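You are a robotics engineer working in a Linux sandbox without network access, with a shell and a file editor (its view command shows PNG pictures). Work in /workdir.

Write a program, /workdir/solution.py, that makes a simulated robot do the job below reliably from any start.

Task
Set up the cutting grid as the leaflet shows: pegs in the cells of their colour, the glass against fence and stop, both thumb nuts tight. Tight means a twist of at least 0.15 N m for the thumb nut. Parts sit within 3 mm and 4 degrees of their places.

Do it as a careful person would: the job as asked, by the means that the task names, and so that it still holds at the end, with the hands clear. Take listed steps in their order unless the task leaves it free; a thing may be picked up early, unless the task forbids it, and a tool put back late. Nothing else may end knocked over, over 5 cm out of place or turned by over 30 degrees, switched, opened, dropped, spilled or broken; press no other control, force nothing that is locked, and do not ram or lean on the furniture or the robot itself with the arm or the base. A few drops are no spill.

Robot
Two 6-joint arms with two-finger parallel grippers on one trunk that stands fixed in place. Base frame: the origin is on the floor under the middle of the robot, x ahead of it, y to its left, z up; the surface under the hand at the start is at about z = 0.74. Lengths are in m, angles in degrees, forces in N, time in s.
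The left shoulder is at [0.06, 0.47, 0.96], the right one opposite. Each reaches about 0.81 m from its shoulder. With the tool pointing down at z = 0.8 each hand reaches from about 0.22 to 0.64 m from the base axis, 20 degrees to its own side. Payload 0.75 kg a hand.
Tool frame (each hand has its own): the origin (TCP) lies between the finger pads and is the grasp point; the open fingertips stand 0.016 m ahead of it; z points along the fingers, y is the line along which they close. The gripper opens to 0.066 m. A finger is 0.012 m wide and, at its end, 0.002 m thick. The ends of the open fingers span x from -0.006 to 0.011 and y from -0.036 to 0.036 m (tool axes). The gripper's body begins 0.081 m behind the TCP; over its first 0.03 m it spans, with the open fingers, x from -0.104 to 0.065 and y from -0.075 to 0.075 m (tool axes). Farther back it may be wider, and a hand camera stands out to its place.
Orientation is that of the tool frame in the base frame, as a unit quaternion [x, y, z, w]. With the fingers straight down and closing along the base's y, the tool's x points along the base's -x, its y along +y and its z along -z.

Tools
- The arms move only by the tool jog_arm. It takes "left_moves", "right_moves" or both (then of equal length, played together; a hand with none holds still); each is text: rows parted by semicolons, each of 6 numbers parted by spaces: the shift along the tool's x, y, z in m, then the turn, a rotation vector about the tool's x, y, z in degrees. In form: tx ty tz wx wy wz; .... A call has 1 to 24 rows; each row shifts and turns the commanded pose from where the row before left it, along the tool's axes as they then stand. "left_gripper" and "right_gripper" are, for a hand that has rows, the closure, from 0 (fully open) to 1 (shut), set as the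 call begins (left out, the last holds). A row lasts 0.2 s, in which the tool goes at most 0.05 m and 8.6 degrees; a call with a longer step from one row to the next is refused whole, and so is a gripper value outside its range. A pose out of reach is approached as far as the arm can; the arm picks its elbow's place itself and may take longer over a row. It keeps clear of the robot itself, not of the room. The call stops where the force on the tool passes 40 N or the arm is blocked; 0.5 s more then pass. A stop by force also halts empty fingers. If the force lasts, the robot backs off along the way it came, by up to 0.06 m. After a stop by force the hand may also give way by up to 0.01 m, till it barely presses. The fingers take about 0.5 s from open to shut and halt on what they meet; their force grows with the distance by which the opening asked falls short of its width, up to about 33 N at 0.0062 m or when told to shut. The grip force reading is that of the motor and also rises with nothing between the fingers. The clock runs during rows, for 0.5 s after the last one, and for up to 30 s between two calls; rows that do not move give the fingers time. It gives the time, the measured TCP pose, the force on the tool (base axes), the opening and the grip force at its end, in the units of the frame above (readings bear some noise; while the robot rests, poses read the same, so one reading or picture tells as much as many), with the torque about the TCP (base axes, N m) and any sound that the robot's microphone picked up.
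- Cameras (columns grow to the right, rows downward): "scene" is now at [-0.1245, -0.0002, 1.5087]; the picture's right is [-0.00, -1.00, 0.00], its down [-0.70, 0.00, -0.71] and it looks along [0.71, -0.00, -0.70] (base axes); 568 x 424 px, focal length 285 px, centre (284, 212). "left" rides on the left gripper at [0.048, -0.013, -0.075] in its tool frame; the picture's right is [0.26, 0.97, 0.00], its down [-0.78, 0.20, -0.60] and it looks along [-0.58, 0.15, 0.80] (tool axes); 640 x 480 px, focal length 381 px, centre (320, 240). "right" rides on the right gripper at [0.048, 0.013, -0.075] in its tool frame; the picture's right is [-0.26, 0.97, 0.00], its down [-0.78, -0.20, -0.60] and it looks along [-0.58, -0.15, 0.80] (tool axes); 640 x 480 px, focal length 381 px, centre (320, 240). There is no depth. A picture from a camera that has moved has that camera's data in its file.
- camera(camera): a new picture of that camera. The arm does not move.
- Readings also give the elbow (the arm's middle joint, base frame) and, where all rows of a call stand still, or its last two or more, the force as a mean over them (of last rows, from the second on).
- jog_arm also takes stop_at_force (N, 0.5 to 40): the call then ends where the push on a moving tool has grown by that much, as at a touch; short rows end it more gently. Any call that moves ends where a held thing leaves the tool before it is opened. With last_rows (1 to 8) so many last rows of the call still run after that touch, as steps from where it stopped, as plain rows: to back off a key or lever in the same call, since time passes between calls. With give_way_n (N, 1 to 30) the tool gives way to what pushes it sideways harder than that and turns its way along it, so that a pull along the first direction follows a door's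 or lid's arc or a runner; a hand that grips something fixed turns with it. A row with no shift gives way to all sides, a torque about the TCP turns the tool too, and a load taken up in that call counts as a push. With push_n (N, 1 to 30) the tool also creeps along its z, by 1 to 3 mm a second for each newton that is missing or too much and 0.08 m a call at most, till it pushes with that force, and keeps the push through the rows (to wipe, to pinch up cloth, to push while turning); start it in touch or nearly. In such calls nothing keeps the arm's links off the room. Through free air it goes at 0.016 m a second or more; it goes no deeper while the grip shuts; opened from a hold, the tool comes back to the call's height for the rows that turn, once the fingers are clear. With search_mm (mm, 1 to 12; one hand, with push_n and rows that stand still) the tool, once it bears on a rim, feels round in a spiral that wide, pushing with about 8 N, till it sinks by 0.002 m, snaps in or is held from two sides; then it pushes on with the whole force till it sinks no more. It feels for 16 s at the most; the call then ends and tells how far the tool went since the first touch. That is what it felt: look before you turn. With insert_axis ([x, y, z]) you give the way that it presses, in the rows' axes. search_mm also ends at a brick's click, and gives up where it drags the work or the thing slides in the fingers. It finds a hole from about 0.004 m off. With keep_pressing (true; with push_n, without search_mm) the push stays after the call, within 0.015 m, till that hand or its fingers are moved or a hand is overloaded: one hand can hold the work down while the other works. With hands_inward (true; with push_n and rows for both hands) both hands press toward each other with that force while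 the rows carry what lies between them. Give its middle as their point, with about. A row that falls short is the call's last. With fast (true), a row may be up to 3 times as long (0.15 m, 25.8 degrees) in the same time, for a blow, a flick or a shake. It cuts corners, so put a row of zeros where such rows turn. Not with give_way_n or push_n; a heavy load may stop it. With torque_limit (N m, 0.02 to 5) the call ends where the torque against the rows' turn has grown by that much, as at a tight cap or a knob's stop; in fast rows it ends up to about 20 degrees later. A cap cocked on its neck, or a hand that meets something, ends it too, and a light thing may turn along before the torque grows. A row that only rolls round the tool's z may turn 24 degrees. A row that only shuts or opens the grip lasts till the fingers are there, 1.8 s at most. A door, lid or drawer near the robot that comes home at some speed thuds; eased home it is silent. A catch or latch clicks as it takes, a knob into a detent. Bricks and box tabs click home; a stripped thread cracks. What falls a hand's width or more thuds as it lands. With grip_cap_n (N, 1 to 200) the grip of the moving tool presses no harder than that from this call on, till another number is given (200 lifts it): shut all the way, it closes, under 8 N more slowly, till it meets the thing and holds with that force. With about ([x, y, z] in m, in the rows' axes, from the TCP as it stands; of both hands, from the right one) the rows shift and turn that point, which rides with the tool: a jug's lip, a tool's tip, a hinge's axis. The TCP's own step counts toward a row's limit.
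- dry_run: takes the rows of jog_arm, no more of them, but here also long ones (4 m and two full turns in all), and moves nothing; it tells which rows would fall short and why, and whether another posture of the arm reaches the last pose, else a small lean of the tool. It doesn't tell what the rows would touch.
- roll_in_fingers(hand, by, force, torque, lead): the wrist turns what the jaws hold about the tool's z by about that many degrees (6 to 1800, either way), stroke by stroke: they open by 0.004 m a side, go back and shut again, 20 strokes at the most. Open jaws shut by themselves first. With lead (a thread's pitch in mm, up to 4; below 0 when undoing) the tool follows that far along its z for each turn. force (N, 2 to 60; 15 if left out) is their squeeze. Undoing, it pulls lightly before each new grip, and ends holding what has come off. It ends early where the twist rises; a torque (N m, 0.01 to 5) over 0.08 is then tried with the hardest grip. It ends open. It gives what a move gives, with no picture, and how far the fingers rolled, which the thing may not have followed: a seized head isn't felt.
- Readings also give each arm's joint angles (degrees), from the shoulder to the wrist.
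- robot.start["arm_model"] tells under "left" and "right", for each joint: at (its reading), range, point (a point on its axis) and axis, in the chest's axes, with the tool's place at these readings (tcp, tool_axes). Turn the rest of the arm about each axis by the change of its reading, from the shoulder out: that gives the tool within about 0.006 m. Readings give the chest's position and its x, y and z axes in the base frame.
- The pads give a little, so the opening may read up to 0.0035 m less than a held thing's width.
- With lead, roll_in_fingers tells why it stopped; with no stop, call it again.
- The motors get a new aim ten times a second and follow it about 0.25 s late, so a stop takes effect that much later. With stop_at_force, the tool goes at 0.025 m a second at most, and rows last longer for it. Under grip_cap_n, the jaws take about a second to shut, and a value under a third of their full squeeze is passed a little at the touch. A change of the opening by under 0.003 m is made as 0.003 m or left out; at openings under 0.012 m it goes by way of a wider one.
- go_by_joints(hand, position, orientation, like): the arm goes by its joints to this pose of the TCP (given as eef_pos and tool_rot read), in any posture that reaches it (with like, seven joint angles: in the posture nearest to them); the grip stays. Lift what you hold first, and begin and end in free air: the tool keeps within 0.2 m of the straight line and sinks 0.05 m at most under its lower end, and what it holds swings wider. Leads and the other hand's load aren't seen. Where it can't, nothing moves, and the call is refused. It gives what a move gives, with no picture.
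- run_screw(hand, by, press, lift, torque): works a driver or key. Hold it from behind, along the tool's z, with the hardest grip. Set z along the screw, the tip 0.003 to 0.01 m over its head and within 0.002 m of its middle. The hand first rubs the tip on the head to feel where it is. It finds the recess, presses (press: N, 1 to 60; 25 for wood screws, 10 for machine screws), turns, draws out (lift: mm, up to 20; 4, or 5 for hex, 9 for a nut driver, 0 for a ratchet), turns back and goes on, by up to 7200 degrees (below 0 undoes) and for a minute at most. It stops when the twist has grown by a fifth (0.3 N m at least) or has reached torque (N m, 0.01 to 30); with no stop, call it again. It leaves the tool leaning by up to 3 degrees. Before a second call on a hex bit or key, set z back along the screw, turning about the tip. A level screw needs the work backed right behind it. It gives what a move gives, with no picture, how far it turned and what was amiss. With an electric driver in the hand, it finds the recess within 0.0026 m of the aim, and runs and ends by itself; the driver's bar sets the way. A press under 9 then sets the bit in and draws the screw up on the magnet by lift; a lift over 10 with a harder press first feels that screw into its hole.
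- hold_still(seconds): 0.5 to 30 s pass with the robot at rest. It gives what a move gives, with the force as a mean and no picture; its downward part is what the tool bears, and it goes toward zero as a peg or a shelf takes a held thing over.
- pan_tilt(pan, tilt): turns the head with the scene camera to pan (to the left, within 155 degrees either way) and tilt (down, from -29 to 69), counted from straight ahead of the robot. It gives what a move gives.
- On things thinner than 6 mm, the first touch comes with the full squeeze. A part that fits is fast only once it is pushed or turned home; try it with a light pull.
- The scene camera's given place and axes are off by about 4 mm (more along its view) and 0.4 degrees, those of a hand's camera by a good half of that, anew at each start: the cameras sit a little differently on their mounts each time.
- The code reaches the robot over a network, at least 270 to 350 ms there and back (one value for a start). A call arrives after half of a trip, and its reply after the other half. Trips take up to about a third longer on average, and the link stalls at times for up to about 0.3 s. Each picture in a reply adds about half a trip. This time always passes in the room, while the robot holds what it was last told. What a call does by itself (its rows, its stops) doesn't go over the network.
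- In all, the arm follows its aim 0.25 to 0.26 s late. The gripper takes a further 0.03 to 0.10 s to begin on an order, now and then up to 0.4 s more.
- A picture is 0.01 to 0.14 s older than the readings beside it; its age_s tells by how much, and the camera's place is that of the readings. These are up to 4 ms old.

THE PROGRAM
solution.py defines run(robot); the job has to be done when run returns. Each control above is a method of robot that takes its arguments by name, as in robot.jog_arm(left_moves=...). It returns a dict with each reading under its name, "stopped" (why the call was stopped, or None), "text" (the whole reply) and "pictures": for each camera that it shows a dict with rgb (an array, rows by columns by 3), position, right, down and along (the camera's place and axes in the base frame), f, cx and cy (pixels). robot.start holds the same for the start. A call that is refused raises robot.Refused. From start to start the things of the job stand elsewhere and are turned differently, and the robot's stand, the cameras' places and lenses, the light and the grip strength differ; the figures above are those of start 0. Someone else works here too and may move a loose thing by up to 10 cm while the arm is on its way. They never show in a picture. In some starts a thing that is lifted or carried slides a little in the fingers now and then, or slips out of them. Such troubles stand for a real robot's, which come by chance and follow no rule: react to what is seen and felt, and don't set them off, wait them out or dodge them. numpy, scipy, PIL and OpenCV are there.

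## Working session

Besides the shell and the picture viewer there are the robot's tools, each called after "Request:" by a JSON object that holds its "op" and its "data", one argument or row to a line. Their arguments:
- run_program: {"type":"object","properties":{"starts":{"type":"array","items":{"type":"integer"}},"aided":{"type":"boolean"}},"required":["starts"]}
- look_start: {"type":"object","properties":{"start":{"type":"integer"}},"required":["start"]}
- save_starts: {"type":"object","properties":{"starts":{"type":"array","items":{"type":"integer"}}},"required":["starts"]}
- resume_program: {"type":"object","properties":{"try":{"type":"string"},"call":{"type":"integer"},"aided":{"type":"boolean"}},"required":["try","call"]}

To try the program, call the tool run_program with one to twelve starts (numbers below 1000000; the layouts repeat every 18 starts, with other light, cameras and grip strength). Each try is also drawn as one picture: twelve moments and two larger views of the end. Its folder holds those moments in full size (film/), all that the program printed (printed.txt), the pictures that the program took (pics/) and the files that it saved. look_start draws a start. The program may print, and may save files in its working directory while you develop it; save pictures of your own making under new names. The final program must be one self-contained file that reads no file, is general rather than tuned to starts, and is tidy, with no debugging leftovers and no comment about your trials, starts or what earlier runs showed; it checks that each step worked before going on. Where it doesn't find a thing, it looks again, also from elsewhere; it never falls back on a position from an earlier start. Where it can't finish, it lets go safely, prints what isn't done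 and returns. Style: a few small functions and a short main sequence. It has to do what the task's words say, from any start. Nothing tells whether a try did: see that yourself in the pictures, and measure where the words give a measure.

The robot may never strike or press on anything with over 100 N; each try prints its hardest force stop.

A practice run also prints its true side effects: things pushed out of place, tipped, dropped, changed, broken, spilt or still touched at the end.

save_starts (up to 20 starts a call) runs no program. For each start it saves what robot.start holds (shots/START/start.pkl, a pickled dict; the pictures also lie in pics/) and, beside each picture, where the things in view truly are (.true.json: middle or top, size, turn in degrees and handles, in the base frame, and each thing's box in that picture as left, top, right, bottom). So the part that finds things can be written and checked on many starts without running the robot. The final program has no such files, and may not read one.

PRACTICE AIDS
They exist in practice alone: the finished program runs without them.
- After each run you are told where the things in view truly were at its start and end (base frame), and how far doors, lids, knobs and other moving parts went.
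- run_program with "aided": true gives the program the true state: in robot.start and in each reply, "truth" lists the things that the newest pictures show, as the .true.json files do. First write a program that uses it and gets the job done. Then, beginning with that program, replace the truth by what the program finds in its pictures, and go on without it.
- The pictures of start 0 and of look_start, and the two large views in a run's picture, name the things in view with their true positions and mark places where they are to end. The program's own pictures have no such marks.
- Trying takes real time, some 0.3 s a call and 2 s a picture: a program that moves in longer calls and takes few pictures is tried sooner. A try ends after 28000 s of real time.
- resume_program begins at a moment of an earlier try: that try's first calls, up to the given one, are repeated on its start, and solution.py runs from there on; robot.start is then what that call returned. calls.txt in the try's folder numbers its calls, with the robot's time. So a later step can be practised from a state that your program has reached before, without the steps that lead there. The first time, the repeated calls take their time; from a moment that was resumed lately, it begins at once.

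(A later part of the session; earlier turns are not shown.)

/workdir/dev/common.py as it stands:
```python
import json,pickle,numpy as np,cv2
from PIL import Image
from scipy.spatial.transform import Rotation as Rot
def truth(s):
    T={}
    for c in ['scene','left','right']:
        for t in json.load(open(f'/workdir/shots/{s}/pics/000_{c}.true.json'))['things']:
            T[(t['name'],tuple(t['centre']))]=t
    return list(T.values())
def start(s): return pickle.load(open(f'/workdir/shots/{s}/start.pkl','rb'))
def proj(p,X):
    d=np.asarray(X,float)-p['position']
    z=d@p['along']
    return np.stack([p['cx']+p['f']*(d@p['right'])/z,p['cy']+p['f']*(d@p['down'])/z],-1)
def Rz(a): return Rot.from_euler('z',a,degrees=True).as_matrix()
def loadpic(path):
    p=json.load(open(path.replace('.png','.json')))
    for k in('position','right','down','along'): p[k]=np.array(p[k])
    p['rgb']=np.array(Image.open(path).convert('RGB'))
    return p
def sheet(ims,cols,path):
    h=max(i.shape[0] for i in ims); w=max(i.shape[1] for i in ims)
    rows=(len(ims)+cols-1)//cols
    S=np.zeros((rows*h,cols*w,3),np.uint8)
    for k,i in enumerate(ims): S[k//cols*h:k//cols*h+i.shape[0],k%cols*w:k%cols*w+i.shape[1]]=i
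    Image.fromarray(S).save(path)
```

View /workdir/dev/v.png

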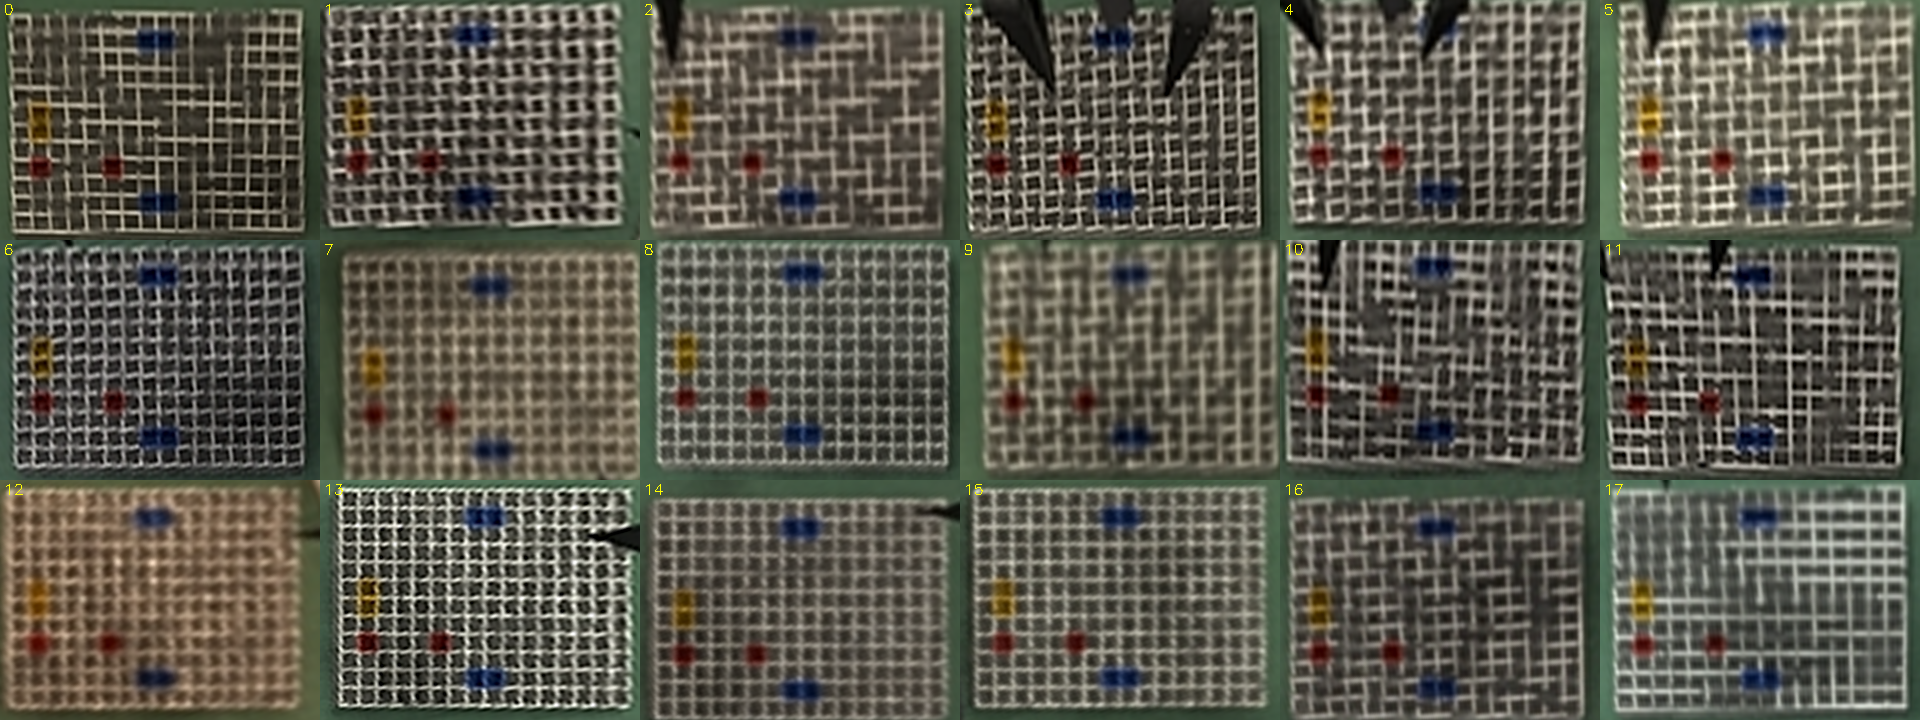

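```bash
cd /workdir; cat > dev/lib0.py <<'EOF'
import numpy as np, pickle
from scipy.spatial.transform import Rotation as Rot
DOWN = np.array([[-1.,0,0],[0,1,0],[0,0,-1]])
def pose(r,h): return np.array(r[h+'_eef_pos']), Rot.from_quat(r[h+'_tool_rot']).as_matrix()
def ori(head=0,pitch=0,roll=0):
    return Rot.from_euler('ZYX',[head,-pitch,roll],degrees=True).as_matrix()@DOWN
SH={'left':np.array([.06,.47,.96]),'right':np.array([.06,-.47,.96])}
def reach(h,p,R): return np.linalg.norm(np.array(p)-0.2*R[:,2]-SH[h])
class Bot:
    def __init__(s,robot):
        s.robot=robot; s.r=robot.start; s.log=[]; s.cmd={h:pose(s.r,h) for h in SH}
    def rows(s,h,p,R,step=0.04,turn=8):
        p0,R0=s.cmd[h]; p=np.array(p,float)
        rv=Rot.from_matrix(R0.T@R).as_rotvec()
        n=int(max(np.linalg.norm(p-p0)/step,np.degrees(np.linalg.norm(rv))/turn))+1
        s.cmd[h]=(p,R)
        return [' '.join('%.6f'%v for v in [*((R0@Rot.from_rotvec(rv*i/n).as_matrix()).T@(p-p0)/n),*np.degrees(rv/n)]) for i in range(n)]
    def jog(s,h,rows,**k):
        for i in range(0,len(rows),24):
            s.r=s.robot.jog_arm(**{h+'_moves':';'.join(rows[i:i+24])},**k)
        s.log.append(('jog',h,s.cmd[h],{a:b for a,b in s.r.items() if a!='pictures'}))
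        return s.r
    def show(s,h,tag=''):
        p,R=s.cmd[h]; pm,Rm=pose(s.r,h)
        print(tag,h,'t',s.r['t'],np.round(p,4),'err',np.round((pm-p)*1000,1),np.round(np.degrees(Rot.from_matrix(Rm@R.T).as_rotvec()),2),'F',s.r[h+'_wrist_force'],'w',s.r[h+'_width'],s.r['stopped'] or '')
    def go(s,h,p,R,step=0.04,quiet=False,**k):
        if reach(h,p,R)>0.597: print('too far',h,p,round(reach(h,p,R),3)); return None
        s.jog(h,s.rows(h,p,R,step),**k)
        if not quiet: s.show(h)
        return s.r
    def pic(s,c,tag=''):
        r=s.robot.camera(camera=c)
        s.log.append(('pic',c,tag,r['pictures'][c],{a:b for a,b in s.r.items() if a!='pictures'},r.get('truth')))
        s.truth=r.get('truth'); return r
    def save(s): pickle.dump(s.log,open('log.pkl','wb'))
EOF
cat > solution.py <<'EOF'
import sys; sys.path.insert(0,'/workdir/dev')
from lib0 import *
def run(robot):
    b=Bot(robot); rng=np.random.default_rng(1)
    park={'left':[0.3,0.45,1.0],'right':[0.3,-0.45,1.0]}
    for h in SH: b.go(h,park[h],ori())
    b.pic('scene'); T=b.truth
    g=np.array([t for t in T if 'waffle' in t['name']][0]['centre'])
    for h in SH:
        n=0; sg=1 if h=='left' else -1
        while n<22:
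            head=-sg*45+rng.uniform(-85,85); R=ori(head,rng.uniform(-20,30),rng.uniform(-10,10))
            cam=R@np.array([.048,-.013*sg,-.075]); al=R@np.array([-.58,.15*sg,.8])
            z=rng.uniform(.81,.93); tgt=g+[rng.uniform(-.06,.06),rng.uniform(-.08,.08),0]
            p=tgt-al*((tgt[2]-z-cam[2])/al[2])-cam
            if reach(h,p,R)>0.59 or p[0]>0.56 or p[0]<0.2: continue
            b.go(h,p,R); b.pic(h,'cal'); n+=1
        b.go(h,[0.35,0.2*sg,0.95],ori()); b.go(h,park[h],ori())
    h='left'; p=np.array([0.42,0.12,0.83]); R=ori(-30)
    b.go(h,p+[0,0,.05],R); b.go(h,p,R)
    for ax in range(3):
        for d in [1]*5+[-1]*10+[1]*5:
            p=p+np.eye(3)[ax]*0.002*d; b.go(h,p,R)
    for i in range(3): b.r=robot.hold_still(seconds=2); b.show(h,'hold')
    b.save()
EOF
```

```text
(no output)
```

Request:
{"op": "run_program", "data": {
  "starts": [0],
  "aided": true
}}

```text
start 0: the program ran to its end; ended at 227 s after 160 calls; force stops 0; side effects: none; picture: runs/004_start0/film.png
truly, at the start (base frame, m): waffle cutting grid middle [0.442, 0.059, 0.748], turned -89.0 degrees; squaring fence middle [0.465, 0.409, 0.752], turned 10.0 degrees; glass stop middle [0.401, 0.3, 0.753], turned 136.0 degrees; bar foot middle [0.291, 0.423, 0.757], turned 175.0 degrees; bar foot middle [0.347, -0.175, 0.757], turned -10.0 degrees; long teal glass strip middle [0.567, 0.329, 0.759], turned -92.0 degrees; guide bar middle [0.464, -0.308, 0.747], turned -58.0 degrees; thumb nut middle [0.53, -0.143, 0.748], turned -130.0 degrees; thumb nut middle [0.587, -0.15, 0.748], turned -90.0 degrees; strip rest middle [0.567, 0.329, 0.749], turned -92.0 degrees
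truly, at the end (base frame, m): waffle cutting grid middle [0.442, 0.059, 0.748], turned -89.0 degrees; squaring fence middle [0.465, 0.409, 0.752], turned 10.0 degrees; glass stop middle [0.401, 0.3, 0.753], turned 136.0 degrees; bar foot middle [0.291, 0.423, 0.757], turned 175.0 degrees; bar foot middle [0.347, -0.175, 0.757], turned -10.0 degrees; long teal glass strip middle [0.567, 0.329, 0.759], turned -92.0 degrees; guide bar middle [0.464, -0.308, 0.747], turned -58.0 degrees; thumb nut middle [0.53, -0.143, 0.748], turned -130.0 degrees; thumb nut middle [0.587, -0.15, 0.748], turned -90.0 degrees; strip rest middle [0.567, 0.329, 0.749], turned -92.0 degrees; cutting grid leaflet middle [0.749, 0.125, 0.873], turned -81.0 degrees
0.56  0.2 ] F [5.7, -7.2, 0.6] w 0.066 
 left t 197.9 [0.42 0.12 0.83] err [-1.7 -1.8 -4. ] [-0.07  0.61  0.2 ] F [7.3, -7.5, 0.3] w 0.066 
 left t 198.9 [0.42  0.12  0.832] err [-1.6 -1.  -6.3] [-0.07  0.61  0.2 ] F [5.0, -5.8, -2.4] w 0.066 
 left t 199.9 [0.42  0.12  0.834] err [-2.2  0.  -8.3] [0.1 0.8 0.2] F [2.7, -3.1, -3.4] w 0.066 
 left t 200.9 [0.42  0.12  0.836] err [-2.5  0.5 -9.8] [0.3  1.11 0.2 ] F [3.0, -3.2, -4.0] w 0.066 
 left t 201.9 [0.42  0.12  0.838] err [ -2.9   0.9 -11.6] [0.33 1.22 0.2 ] F [2.8, -3.2, -3.9] w 0.066 
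 left t 202.9 [0.42 0.12 0.84] err [ -3.7   1.8 -13.3] [0.64 1.49 0.2 ] F [-1.0, 0.6, -4.0] w 0.066 
 left t 204.0 [0.42  0.12  0.838] err [ -3.4   1.6 -10.8] [0.61 1.38 0.2 ] F [-1.4, 0.8, -4.2] w 0.066 
 left t 205.0 [0.42  0.12  0.836] err [-2.7  1.  -8.5] [0.33 1.22 0.2 ] F [5.2, -5.3, -1.6] w 0.066 
 left t 206.2 [0.42  0.12  0.834] err [-2.1  0.7 -6.5] [0.27 1.   0.2 ] F [4.7, -4.4, -0.8] w 0.066 
 left t 207.1 [0.42  0.12  0.832] err [-1.4 -0.1 -4.5] [-0.01  0.83  0.2 ] F [3.1, -4.0, -0.1] w 0.066 
 left t 208.2 [0.42 0.12 0.83] err [-0.7 -0.7 -2.5] [-0.18  0.64  0.2 ] F [6.6, -6.5, 0.2] w 0.066 
 left t 209.2 [0.42  0.12  0.828] err [-0.2 -1.1 -0.6] [-0.35  0.45  0.34] F [5.8, -5.3, 1.0] w 0.066 
 left t 210.2 [0.42  0.12  0.826] err [ 0.4 -1.4  0.9] [-0.52  0.26  0.2 ] F [5.2, -6.1, 1.3] w 0.066 
 left t 211.2 [0.42  0.12  0.824] err [ 0.2 -1.1  2.2] [-0.52  0.26  0.34] F [4.9, -5.7, 1.1] w 0.066 
 left t 212.2 [0.42  0.12  0.822] err [ 0.4 -1.3  3.8] [-0.55  0.15  0.34] F [4.5, -5.3, 2.8] w 0.066 
 left t 213.3 [0.42 0.12 0.82] err [ 1.  -1.9  5.4] [-0.86 -0.12  0.34] F [3.4, -3.1, 2.8] w 0.066 
 left t 214.3 [0.42  0.12  0.822] err [ 0.7 -1.6  3. ] [-0.83 -0.01  0.34] F [0.6, -0.5, 0.9] w 0.066 
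 left t 215.3 [0.42  0.12  0.824] err [ 0.5 -1.5  0.9] [-0.69  0.07  0.34] F [2.1, -1.6, 0.6] w 0.066 
 left t 216.3 [0.42  0.12  0.826] err [-0.6 -0.6 -1.2] [-0.52  0.26  0.34] F [3.6, -3.0, -1.0] w 0.066 
 left t 217.3 [0.42  0.12  0.828] err [-1.   0.1 -3.1] [-0.32  0.56  0.2 ] F [-1.4, 1.5, -0.9] w 0.066 
 left t 218.3 [0.42 0.12 0.83] err [-1.3  0.4 -5.1] [-0.21  0.53  0.2 ] F [1.2, -2.6, -2.6] w 0.066 
hold left t 221.1 [0.42 0.12 0.83] err [-1.4  0.5 -4.9] [-0.21  0.53  0.34] F [1.2, -1.5, -1.9] w 0.066 
hold left t 223.9 [0.42 0.12 0.83] err [-1.4  0.6 -4.8] [-0.21  0.53  0.34] F [2.3, -1.7, -1.2] w 0.066 
hold left t 226.7 [0.42 0.12 0.83] err [-1.5  0.6 -4.7] [-0.18  0.64  0.34] F [1.6, -1.5, -0.5] w 0.066
```

```bash
cd /workdir; sed -n 1,100p runs/004_start0/printed.txt | cut -c1-130 | awk 'NR<12 || NR>52'
```

```text
 left t 2.5 [0.3  0.45 1.  ] err [ 2.1 -3.3 -2. ] [-0.8   0.46 -0.23] F [9.2, -0.3, 3.8] w 0.066 
 right t 4.7 [ 0.3  -0.45  1.  ] err [ 2.2  1.8 -1.9] [0.46 0.92 0.23] F [9.4, 1.0, 2.8] w 0.066 
 left t 8.3 [0.4213 0.0406 0.8133] err [-0.4  1.4  3.8] [-0.35  0.11 -0.16] F [-11.8, 13.7, 0.1] w 0.066 
 left t 11.9 [0.3295 0.2066 0.8644] err [-0.4 -1.6 -4.9] [ 0.16  0.5  -0.04] F [8.1, -6.8, -4.4] w 0.066 
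 left t 14.1 [0.4204 0.1984 0.8436] err [-1.4  0.2  3.8] [-0.99 -0.02  0.63] F [-8.6, 8.6, 0.3] w 0.066 
 left t 18.7 [0.3065 0.0391 0.8432] err [0.7 1.7 4.2] [-0.21 -0.13 -0.42] F [-4.7, 13.4, -0.2] w 0.066 
 left t 22.2 [0.3834 0.1479 0.9032] err [-2.1 -0.2  1.8] [-0.22 -0.12  0.16] F [-9.8, 9.9, -0.9] w 0.066 
 left t 25.6 [0.4855 0.182  0.8175] err [-3.2 -0.2  4.5] [-0.4   0.35  0.04] F [-12.7, 7.6, 2.0] w 0.066 
 left t 29.2 [0.3588 0.1049 0.8711] err [-1.   3.2 -9.5] [ 0.77  1.01 -0.35] F [-3.0, 3.5, -3.3] w 0.066 
 left t 32.7 [0.4106 0.368  0.9045] err [-3.5 -2.  -3.1] [-0.76  0.58  0.01] F [-7.2, -1.5, -2.0] w 0.066 
 left t 35.4 [0.4506 0.1285 0.9134] err [-2.4  0.8  3. ] [-0.87  0.42 -0.56] F [-10.6, 11.8, -2.4] w 0.066 
 left t 158.7 [0.422 0.12  0.83 ] err [-0.2 -0.5  6.3] [-0.75 -0.15  0.34] F [-6.0, 5.6, 2.5] w 0.066 
 left t 159.7 [0.424 0.12  0.83 ] err [-2.1 -0.6  4.4] [-0.72 -0.04  0.2 ] F [-10.5, 10.5, 0.1] w 0.066 
 left t 160.7 [0.426 0.12  0.83 ] err [-2.  -0.3  4.2] [-0.69  0.07  0.2 ] F [-11.1, 10.5, 0.3] w 0.066 
 left t 161.7 [0.428 0.12  0.83 ] err [-2.9 -0.8  3.6] [-0.69  0.07  0.2 ] F [-12.2, 9.1, 0.2] w 0.066 
 left t 162.7 [0.43 0.12 0.83] err [-2.7 -0.4  4.2] [-0.55  0.15  0.2 ] F [-11.1, 11.0, 0.4] w 0.066 
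 left t 163.7 [0.428 0.12  0.83 ] err [-0.5 -0.5  4.2] [-0.69  0.07  0.2 ] F [-6.9, 7.3, 1.0] w 0.066 
 left t 164.7 [0.426 0.12  0.83 ] err [ 1.6 -0.6  4.1] [-0.69  0.07  0.2 ] F [1.5, -1.8, 2.8] w 0.066 
 left t 165.7 [0.424 0.12  0.83 ] err [ 1.7 -0.4  2.4] [-0.52  0.26  0.09] F [4.9, -4.8, 1.4] w 0.066 
 left t 166.7 [0.422 0.12  0.83 ] err [1.2 0.3 0. ] [-0.38  0.34  0.09] F [5.9, -6.0, 0.9] w 0.066 
 left t 167.7 [0.42 0.12 0.83] err [ 1.1  0.1 -2.1] [-0.24  0.42  0.09] F [7.7, -7.3, 0.1] w 0.066 
 left t 168.7 [0.418 0.12  0.83 ] err [ 1.1  0.5 -3.8] [-0.07  0.61  0.09] F [7.6, -7.7, -0.1] w 0.066 
 left t 169.7 [0.416 0.12  0.83 ] err [ 0.4  1.6 -6.4] [0.24 0.89 0.09] F [9.6, -8.5, -1.1] w 0.066 
 left t 170.8 [0.414 0.12  0.83 ] err [ 0.4  1.5 -8. ] [0.27 1.   0.09] F [10.4, -9.3, -1.9] w 0.066 
 left t 171.7 [0.412 0.12  0.83 ] err [ -0.9   2.6 -10.9] [0.44 1.19 0.09] F [11.1, -9.6, -2.6] w 0.066 
 left t 172.7 [0.41 0.12 0.83] err [ -1.    2.5 -12.1] [0.72 1.35 0.09] F [11.9, -11.4, -3.8] w 0.066 
 left t 173.7 [0.412 0.12  0.83 ] err [ -3.1   2.5 -12. ] [0.72 1.35 0.09] F [3.1, -4.2, -4.2] w 0.066 
 left t 174.7 [0.414 0.12  0.83 ] err [ -4.9   2.4 -11.6] [0.72 1.35 0.09] F [-4.3, 3.1, -5.1] w 0.066 
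 left t 175.7 [0.416 0.12  0.83 ] err [-5.   1.7 -9.7] [0.44 1.19 0.2 ] F [-4.5, 4.2, -4.6] w 0.066 
 left t 176.8 [0.418 0.12  0.83 ] err [-4.4  1.6 -7.6] [0.27 1.   0.2 ] F [-5.4, 4.8, -3.1] w 0.066 
 left t 177.7 [0.42 0.12 0.83] err [-4.3  1.2 -5.3] [0.1 0.8 0.2] F [-6.4, 6.5, -2.4] w 0.066 
 left t 178.7 [0.42  0.122 0.83 ] err [-3.   0.2 -4.9] [-0.01  0.83  0.2 ] F [-0.7, -0.9, -1.9] w 0.066 
 left t 179.8 [0.42  0.124 0.83 ] err [-1.8 -1.6 -4.8] [-0.04  0.72  0.2 ] F [7.3, -8.3, -0.4] w 0.066 
 left t 180.8 [0.42  0.126 0.83 ] err [-2.4 -1.  -6.9] [0.13 0.92 0.2 ] F [9.8, -9.5, -1.5] w 0.066 
 left t 181.8 [0.42  0.128 0.83 ] err [-2.2 -1.  -8.3] [0.27 1.   0.2 ] F [10.4, -9.7, -1.2] w 0.066 
 left t 182.8 [0.42 0.13 0.83] err [ -2.6  -0.2 -10. ] [0.44 1.19 0.2 ] F [10.6, -10.2, -2.7] w 0.066 
 left t 183.8 [0.42  0.128 0.83 ] err [ -2.9   2.2 -10.5] [0.44 1.19 0.2 ] F [3.5, -3.6, -2.9] w 0.066 
 left t 184.8 [0.42  0.126 0.83 ] err [ -3.5   3.6 -10.3] [0.44 1.19 0.2 ] F [-3.4, 4.2, -4.4] w 0.066 
 left t 185.9 [0.42  0.124 0.83 ] err [-2.6  3.4 -8.1] [0.27 1.   0.09] F [-5.1, 6.0, -3.1] w 0.066 
 left t 186.9 [0.42  0.122 0.83 ] err [-1.6  2.8 -4.9] [-0.01  0.83  0.09] F [-6.0, 6.0, -2.0] w 0.066 
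 left t 187.9 [0.42 0.12 0.83] err [-1.   2.6 -3.5] [-0.07  0.61  0.09] F [-6.1, 8.3, -2.2] w 0.066 
 left t 188.9 [0.42  0.118 0.83 ] err [-0.7  1.8 -0.8] [-0.35  0.45  0.09] F [-7.7, 8.0, -0.7] w 0.066 
 left t 189.9 [0.42  0.116 0.83 ] err [-0.5  1.9  0.8] [-0.41  0.23  0.09] F [-9.4, 9.8, -0.5] w 0.066 
 left t 190.9 [0.42  0.114 0.83 ] err [0.  1.6 3.3] [-0.55  0.15  0.09] F [-9.0, 10.5, 0.1] w 0.066 
 left t 191.9 [0.42  0.112 0.83 ] err [-0.5  1.7  3.8] [-0.69  0.07  0.09] F [-10.2, 10.3, -0.5] w 0.066 
 left t 192.9 [0.42 0.11 0.83] err [0.1 1.4 3.7] [-0.55  0.15  0.2 ] F [-9.5, 11.5, 1.0] w 0.066 
 left t 193.9 [0.42  0.112 0.83 ] err [ 0.1 -1.4  4.1] [-0.69  0.07  0.09] F [-3.7, 3.4, 2.3] w 0.066 
 left t 194.9 [0.42  0.114 0.83 ] err [-0.6 -2.6  2.5] [-0.55  0.15  0.2 ] F [4.5, -5.1, 2.5] w 0.066 
 left t 195.9 [0.42  0.116 0.83 ] err [-0.7 -2.4  0.7] [-0.52  0.26  0.2 ] F [5.4, -6.0, 1.4] w 0.066 
 left t 196.9 [0.42  0.118 0.83 ] err [-0.9 -1.9 -1.5] [-0.32  0.56  0.2 ] F [5.7, -7.2, 0.6] w 0.066 
 left t 197.9 [0.42 0.12 0.83] err [-1.7 -1.8 -4. ] [-0.07  0.61  0.2 ] F [7.3, -7.5, 0.3] w 0.066 
 left t 198.9 [0.42  0.12  0.832] err [-1.6 -1.  -6.3] [-0.07  0.61  0.2 ] F [5.0, -5.8, -2.4] w 0.066 
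 left t 199.9 [0.42  0.12  0.834] err [-2.2  0.  -8.3] [0.1 0.8 0.2] F [2.7, -3.1, -3.4] w 0.066 
 left t 200.9 [0.42  0.12  0.836] err [-2.5  0.5 -9.8] [0.3  1.11 0.2 ] F [3.0, -3.2, -4.0] w 0.066 
 left t 201.9 [0.42  0.12  0.838] err [ -2.9   0.9 -11.6] [0.33 1.22 0.2 ] F [2.8, -3.2, -3.9] w 0.066 
 left t 202.9 [0.42 0.12 0.84] err [ -3.7   1.8 -13.3] [0.64 1.49 0.2 ] F [-1.0, 0.6, -4.0] w 0.066 
 left t 204.0 [0.42  0.12  0.838] err [ -3.4   1.6 -10.8] [0.61 1.38 0.2 ] F [-1.4, 0.8, -4.2] w 0.066 
 left t 205.0 [0.42  0.12  0.836] err [-2.7  1.  -8.5] [0.33 1.22 0.2 ] F [5.2, -5.3, -1.6] w 0.066 
 left t 206.2 [0.42  0.12  0.834] err [-2.1  0.7 -6.5] [0.27 1.   0.2 ] F [4.7, -4.4, -0.8] w 0.066 
```

```bash
cd /workdir/dev; cat > kin.py <<'EOF'
import numpy as np
from scipy.spatial.transform import Rotation as Rot
IDX=[0,1,3,4,5,6]
def T_(p,R):
    T=np.eye(4); T[:3,:3]=R; T[:3,3]=p; return T
def Tr(r,h): return T_(r[h+'_eef_pos'],Rot.from_quat(r[h+'_tool_rot']).as_matrix())
class Kin:
    def __init__(s,st,h):
        m=st['arm_model'][h]; C=np.array(st['chest axes']).T; c=np.array(st['chest position'])
        s.q0=np.radians(m['at'])[IDX]; s.pt=np.array(m['point'])[IDX]@C.T+c
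        a=np.array(m['axis'])[IDX]@C.T; s.ax=a/np.linalg.norm(a,axis=1)[:,None]
        s.T0=T_(C@m['tcp']+c,Rot.from_matrix(C@np.array(m['tool_axes']).T).as_matrix())
    def fk(s,q,full=False):
        T=np.eye(4); P=[];A=[]
        for j in range(6):
            P.append(T[:3,:3]@s.pt[j]+T[:3,3]); A.append(T[:3,:3]@s.ax[j])
            R=Rot.from_rotvec(s.ax[j]*(q[j]-s.q0[j])).as_matrix()
            T=T@T_(s.pt[j]-R@s.pt[j],R)
        T=T@s.T0
        if full: return T,np.array(P),np.array(A)
        return T
    def jac(s,q):
        T,P,A=s.fk(q,True); return np.vstack([np.cross(A,T[:3,3]-P).T,A.T])
    def ik(s,T,q):
        for i in range(30):
            e=diff(T,s.fk(q)); q=q+np.clip(np.linalg.solve(s.jac(q),e),-.3,.3)
            if np.abs(e).max()<1e-7: break
        return q
def diff(A,B): return np.r_[A[:3,3]-B[:3,3],Rot.from_matrix(A[:3,:3]@B[:3,:3].T).as_rotvec()]
def qr(r,h): return np.radians(r[h+'_joint angles'])[IDX]
EOF
cat > t2.py <<'EOF'
from common import *; from kin import *
np.set_printoptions(suppress=True,linewidth=200,precision=2)
st=start(0); K={h:Kin(st,h) for h in('left','right')}
L=pickle.load(open('../runs/004_start0/log.pkl','rb'))
prev={}
for i,e in enumerate(L):
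    if e[0]!='jog': continue
    _,h,cmd,r=e; q=qr(r,h); k=K[h]
    d=diff(Tr(r,h),k.fk(q)); qm=k.ik(Tr(r,h),q); qc=k.ik(T_(*cmd),q)
    if i<50 or i>95: print(i,h[0],'fk',np.r_[d[:3]*1e3,np.degrees(d[3:])].round(1) if i<50 else '','q',np.degrees(qm).round(1),'cmd-q',np.degrees(qc-qm),'dq',np.degrees(qm-prev.get(h,qm)))
    prev[h]=qm
EOF
python3 t2.py | cut -c1-220 | awk 'NR<26 || (NR>34 && NR<56) || NR>72'
```

```text
0 l fk [ 0.1 -0.5  0.3 -0.1 -0.1 -0.1] q [  4.9 -20.3 122.7   0.9  78.1   4.4] cmd-q [-0.05 -0.82  0.28 -0.86  0.15  0.36] dq [0. 0. 0. 0. 0. 0.]
1 r fk [-0.1 -0.   0.2  0.   0.  -0. ] q [  4.7 -20.  122.4   0.5  78.6   4.3] cmd-q [ 0.05 -1.14  0.57 -0.54 -0.31  0.4 ] dq [0. 0. 0. 0. 0. 0.]
3 l fk [ 0.4 -0.2  1.  -0.1  0.   0.1] q [50.1 51.9 53.8 -0.6 74.7 60.7] cmd-q [ 0.16  0.84 -0.89 -0.31  0.25  0.41] dq [ 45.21  72.23 -68.86  -1.42  -3.35  56.33]
5 l fk [-0.5 -0.1 -0.3 -0.   0.   0. ] q [ 36.7   9.2 122.3  24.6  38.3 -55.9] cmd-q [-0.17 -0.97  0.23 -0.36  0.21  0.19] dq [ -13.33  -42.69   68.46   25.11  -36.4  -116.64]
7 l fk [-0.1 -0.7  0.  -0.1 -0.  -0. ] q [ 40.6  27.1  93.9  -9.1  58.6 -49.8] cmd-q [ 0.23  0.91 -0.68 -0.82  0.43 -0.04] dq [  3.81  17.9  -28.4  -33.7   20.3    6.13]
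9 l fk [ 0.  -0.1  0.1 -0.1 -0.   0. ] q [ 66.4  37.5  76.6 -16.9  70.1 105.9] cmd-q [ 0.12  0.82 -0.64  0.1   0.19  0.47] dq [ 25.84  10.38 -17.27  -7.75  11.42 155.72]
11 l fk [ 0.2  0.1  0.8 -0.1 -0.  -0. ] q [45.8 33.3 72.  -1.5 88.8  3.5] cmd-q [-0.15  0.57 -0.59 -0.14  0.26 -0.28] dq [ -20.63   -4.16   -4.62   15.4    18.76 -102.42]
13 l fk [ 0.3  0.   0.3 -0.1  0.   0. ] q [ 31.6  41.2  73.7   7.5  66.4 -94.8] cmd-q [-0.    0.83 -0.66 -0.55 -0.28  0.16] dq [-14.13   7.87   1.69   9.01 -22.43 -98.28]
15 l fk [ 0.2 -0.2  0.6 -0.   0.   0.1] q [52.  36.1 75.2 -3.4 79.  22.8] cmd-q [ 0.24 -0.94 -0.4  -0.22  0.15  0.66] dq [ 20.33  -5.06   1.56 -10.87  12.57 117.61]
17 l fk [ 0.1 -0.3  0.4  0.  -0.  -0.1] q [   4.8    8.5  114.    25.5   60.6 -112.7] cmd-q [ 0.05 -0.14 -0.72 -0.98  0.12  0.64] dq [ -47.21  -27.65   38.8    28.89  -18.42 -135.5 ]
19 l fk [ 0.2  0.1  0.3 -0.  -0.   0.1] q [ 47.4  38.2  61.6 -16.   84.7 -49.6] cmd-q [ 0.17  1.12 -1.24 -0.82  0.7   0.71] dq [ 42.61  29.72 -52.48 -41.53  24.17  63.08]
21 l fk [-0.4 -0.2  0.1 -0.   0.1 -0.1] q [ 30.6  -1.4 120.2  10.6  51.6 -68.1] cmd-q [ 0.06 -1.    0.5  -0.66 -0.43  0.51] dq [-16.75 -39.6   58.62  26.55 -33.11 -18.57]
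23 l fk [ 0.4 -0.1  0.3 -0.  -0.1 -0.1] q [47.3 43.1 70.6 -1.7 67.  69.7] cmd-q [ 0.11  0.92 -0.76 -0.03  0.39  0.45] dq [ 16.67  44.52 -49.54 -12.31  15.39 137.87]
25 l fk [ 0.1 -0.4  0.3  0.  -0.  -0. ] q [ 72.6  56.9  42.6 -24.7  81.7  87.6] cmd-q [-0.01  0.22  0.07  0.01 -0.29  0.21] dq [ 25.32  13.81 -28.01 -22.97  14.73  17.88]
27 l fk [ 0.  -0.7  0.2 -0.1 -0.  -0. ] q [50.2 50.5 57.7  8.5 78.9 35.9] cmd-q [-0.15  0.86 -0.75  0.05  0.45 -0.3 ] dq [-22.37  -6.44  15.08  33.23  -2.77 -51.68]
29 l fk [ 0.2 -0.4  0.1  0.1  0.  -0. ] q [ 25.7  36.8  70.7  12.4  76.7 -89.7] cmd-q [-0.13 -1.54 -0.92 -0.39  0.29 -0.  ] dq [ -24.59  -13.66   12.96    3.93   -2.29 -125.62]
31 l fk [-0.2 -0.4  0.4  0.   0.  -0.1] q [47.7 38.2 79.2  9.9 58.4 82.1] cmd-q [ 0.27  0.72 -0.37 -0.37 -0.3   0.77] dq [ 22.08   1.41   8.5   -2.54 -18.31 171.8 ]
33 l fk [-0.5 -0.4  0.   0.   0.1 -0.2] q [46.8 54.5 40.6 10.3 94.1 35.7] cmd-q [ 0.07  1.04 -1.2  -0.41  0.6   0.06] dq [ -0.89  16.29 -38.59   0.44  35.73 -46.38]
35 l fk [-0.3 -0.5  0.3  0.   0.  -0.1] q [ 70.7  18.2 111.9 -27.8  40.3  61.1] cmd-q [ 0.28 -1.06  0.35 -0.23 -0.23  0.35] dq [ 23.81 -36.32  71.32 -38.15 -53.82  25.41]
37 l fk [-0.  -0.5  0.   0.   0.  -0. ] q [ 45.8  41.7  66.9  -6.6  78.9 -63.1] cmd-q [ 0.01  1.19 -1.32 -0.65  0.76 -0.24] dq [ -24.81   23.49  -44.97   21.19   38.64 -124.24]
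39 l fk [-0.  -0.1 -0.3  0.   0.  -0. ] q [61.2 32.1 83.3  2.4 56.4 46.5] cmd-q [ 0.15 -1.53  0.32 -0.14 -0.13  0.59] dq [ 15.35  -9.63  16.32   9.04 -22.49 109.59]
41 l fk [-0.1 -0.3  0.5 -0.1 -0.1 -0.1] q [ 58.7   2.8 121.5  -1.1  36.7  14.7] cmd-q [ 0.   -1.    0.56 -0.32 -0.25  0.27] dq [ -2.47 -29.23  38.26  -3.49 -19.68 -31.75]
43 l fk [-0.3 -0.5  0.5 -0.1  0.  -0. ] q [62.2 32.5 70.2 -0.7 73.  96.1] cmd-q [-0.14  0.78 -0.56  0.17  0.06  0.11] dq [  3.51  29.68 -51.34   0.4   36.23  81.39]
45 l fk [ 0.2 -0.3  0.3 -0.   0.  -0. ] q [ 29.1  22.5  89.7   2.4  73.8 -69.5] cmd-q [ 0.08 -1.16 -0.03 -0.81  0.35  0.12] dq [ -33.13   -9.98   19.52    3.08    0.81 -165.65]
47 l fk [-0.4 -0.5  0.1 -0.1  0.1 -0. ] q [42.5 11.1 98.3  0.6 71.2 42.3] cmd-q [ 0.43 -0.9  -0.08 -0.57  0.38  0.62] dq [ 13.42 -11.42   8.57  -1.81  -2.53 111.82]
103 l fk  q [43.4 38.5 75.8  0.6 65.3 13.3] cmd-q [ 0.29  0.34  0.23 -0.6  -0.14  0.34] dq [ 0.    0.04 -0.04 -0.    0.01  0.  ]
104 l fk  q [43.6 38.5 76.1  0.6 65.2 13.4] cmd-q [ 0.32  0.04  0.43 -0.61 -0.3   0.48] dq [ 0.13  0.03  0.3   0.01 -0.08  0.01]
105 l fk  q [43.7 38.4 76.9  0.6 64.7 13.5] cmd-q [ 0.32 -0.11  0.2  -0.57 -0.07  0.47] dq [ 0.16 -0.12  0.73 -0.05 -0.45  0.17]
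106 l fk  q [43.9 38.5 77.2  0.5 64.5 13.7] cmd-q [ 0.28 -0.41  0.31 -0.52 -0.04  0.41] dq [ 0.2   0.03  0.39 -0.05 -0.26  0.22]
107 l fk  q [44.  38.5 77.6  0.6 64.4 13.9] cmd-q [ 0.32 -0.67  0.44 -0.53 -0.16  0.46] dq [ 0.12  0.    0.36  0.01 -0.11  0.11]
108 l fk  q [44.2 38.5 78.1  0.5 64.2 14. ] cmd-q [ 0.34 -0.94  0.37 -0.5  -0.24  0.47] dq [ 0.14  0.    0.55 -0.03 -0.14  0.15]
109 l fk  q [44.3 38.4 78.6  0.6 64.  14.1] cmd-q [ 0.36 -1.16  0.44 -0.56 -0.18  0.52] dq [ 0.15 -0.04  0.41  0.07 -0.28  0.11]
110 l fk  q [44.5 38.3 79.4  0.6 63.5 14.3] cmd-q [ 0.35 -1.28  0.04 -0.58  0.09  0.52] dq [ 0.17 -0.13  0.87  0.02 -0.49  0.15]
111 l fk  q [44.7 38.3 79.6  0.5 63.6 14.5] cmd-q [ 0.3  -1.59  0.35 -0.49 -0.22  0.43] dq [ 0.21  0.06  0.16 -0.09  0.09  0.25]
112 l fk  q [44.7 38.3 79.6  0.5 63.6 14.5] cmd-q [ 0.13 -1.32 -0.14 -0.49 -0.01  0.26] dq [ 0.01 -0.02  0.02  0.    0.    0.01]
113 l fk  q [44.7 38.3 79.5  0.5 63.7 14.5] cmd-q [-0.02 -1.06 -0.53 -0.49  0.12  0.11] dq [-0.01  0.   -0.09 -0.    0.09 -0.01]
114 l fk  q [44.6 38.3 79.2  0.6 63.7 14.5] cmd-q [-0.05 -0.76 -0.68 -0.59  0.28  0.01] dq [-0.13 -0.05 -0.33  0.09  0.06 -0.06]
115 l fk  q [44.4 38.3 78.8  0.6 63.9 14.3] cmd-q [-0.02 -0.48 -0.73 -0.57  0.31  0.03] dq [-0.2  -0.01 -0.44 -0.02  0.19 -0.18]
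116 l fk  q [44.3 38.2 78.4  0.6 64.1 14.2] cmd-q [-0.05 -0.17 -0.81 -0.55  0.34 -0.01] dq [-0.13 -0.05 -0.4  -0.02  0.2  -0.12]
117 l fk  q [44.  38.2 78.3  0.7 64.1 13.9] cmd-q [ 0.01 -0.4  -0.31 -0.66  0.11  0.1 ] dq [-0.23 -0.03 -0.03  0.11  0.01 -0.27]
118 l fk  q [43.9 38.2 78.2  0.6 64.1 13.8] cmd-q [-0.06 -0.71  0.3  -0.59 -0.08 -0.  ] dq [-0.09  0.06 -0.13 -0.06 -0.03 -0.06]
119 l fk  q [43.8 38.2 78.7  0.6 63.8 13.6] cmd-q [-0.06 -0.91  0.22 -0.61 -0.05  0.01] dq [-0.17 -0.05  0.55  0.01 -0.24 -0.18]
120 l fk  q [43.6 38.2 79.   0.6 63.7 13.5] cmd-q [-0.06 -1.17  0.39 -0.55 -0.13 -0.01] dq [-0.16  0.    0.29 -0.05 -0.14 -0.14]
121 l fk  q [43.4 38.1 79.6  0.6 63.5 13.3] cmd-q [-0.02 -1.34  0.33 -0.56 -0.16  0.03] dq [-0.21 -0.08  0.51  0.01 -0.18 -0.21]
122 l fk  q [43.4 38.1 79.7  0.6 63.4 13.3] cmd-q [ 0.16 -1.05 -0.31 -0.56  0.2   0.21] dq [-0.01 -0.04  0.18  0.   -0.14 -0.01]
123 l fk  q [43.5 38.1 79.7  0.6 63.4 13.4] cmd-q [ 0.22 -0.77 -0.78 -0.56  0.39  0.28] dq [ 0.1  -0.02 -0.    0.    0.02  0.1 ]
141 l fk  q [44.1 38.6 77.2  0.7 65.7 14. ] cmd-q [ 0.09 -1.42 -0.2  -0.64  0.1   0.15] dq [ 0.    0.02 -0.09 -0.04  0.49  0.02]
142 l fk  q [44.1 38.6 77.2  0.6 65.7 14. ] cmd-q [ 0.07 -1.2  -0.07 -0.58 -0.14  0.11] dq [ 0.01 -0.04 -0.03 -0.06 -0.03  0.04]
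143 l fk  q [44.1 38.5 77.3  0.7 65.4 14. ] cmd-q [ 0.11 -0.97 -0.01 -0.68 -0.13  0.2 ] dq [-0.04 -0.06  0.04  0.1  -0.29 -0.08]
144 l fk  q [44.1 38.5 77.3  0.6 65.2 14. ] cmd-q [ 0.09 -0.79  0.08 -0.55 -0.19  0.12] dq [ 0.02 -0.01  0.02 -0.12 -0.21  0.07]
145 l fk  q [44.1 38.5 77.3  0.7 64.9 14. ] cmd-q [ 0.12 -0.61  0.17 -0.65 -0.15  0.19] dq [-0.03 -0.01  0.01  0.1  -0.31 -0.07]
146 l fk  q [44.1 38.5 77.3  0.7 64.6 14. ] cmd-q [ 0.12 -0.43  0.27 -0.64 -0.17  0.19] dq [-0.    0.   -0.01 -0.01 -0.25  0.  ]
147 l fk  q [44.1 38.4 77.4  0.7 64.3 14.1] cmd-q [ 0.12 -0.22  0.28 -0.63 -0.14  0.05] dq [-0.   -0.04  0.09 -0.01 -0.31  0.14]
148 l fk  q [44.1 38.4 77.5  0.6 63.9 13.9] cmd-q [ 0.14 -0.04  0.26 -0.62 -0.04  0.21] dq [-0.02 -0.    0.11 -0.01 -0.36 -0.16]
149 l fk  q [44.1 38.4 77.6  0.6 63.8 14.1] cmd-q [ 0.15  0.15  0.19 -0.62 -0.16  0.08] dq [-0.01 -0.    0.15  0.   -0.15  0.13]
150 l fk  q [44.1 38.5 77.7  0.6 63.6 14.1] cmd-q [ 0.12  0.3   0.24 -0.56 -0.26  0.03] dq [ 0.02  0.02  0.04 -0.06 -0.16  0.05]
151 l fk  q [44.1 38.4 77.9  0.6 63.1 14.1] cmd-q [ 0.14  0.56  0.1  -0.6   0.03  0.06] dq [-0.01 -0.07  0.22  0.04 -0.56 -0.03]
152 l fk  q [44.  38.4 77.9  0.7 63.1 14. ] cmd-q [ 0.16  0.35 -0.02 -0.66  0.26  0.11] dq [-0.02  0.02  0.04  0.06  0.03 -0.05]
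153 l fk  q [44.1 38.5 77.8  0.6 63.3 14.1] cmd-q [ 0.13  0.1  -0.   -0.61  0.33  0.06] dq [ 0.03  0.07 -0.11 -0.05  0.2   0.05]
154 l fk  q [44.1 38.4 78.   0.6 63.5 14.1] cmd-q [ 0.12  0.01 -0.27 -0.62  0.44  0.06] dq [ 0.01 -0.09  0.18  0.01  0.16  0.  ]
155 l fk  q [44.  38.5 77.8  0.7 63.9 13.9] cmd-q [ 0.18 -0.25 -0.2  -0.69  0.27  0.28] dq [-0.05  0.08 -0.16  0.07  0.45 -0.22]
156 l fk  q [44.1 38.4 77.9  0.6 63.9 14. ] cmd-q [ 0.14 -0.38 -0.37 -0.58  0.52  0.19] dq [ 0.04 -0.04  0.08 -0.11  0.02  0.09]
```

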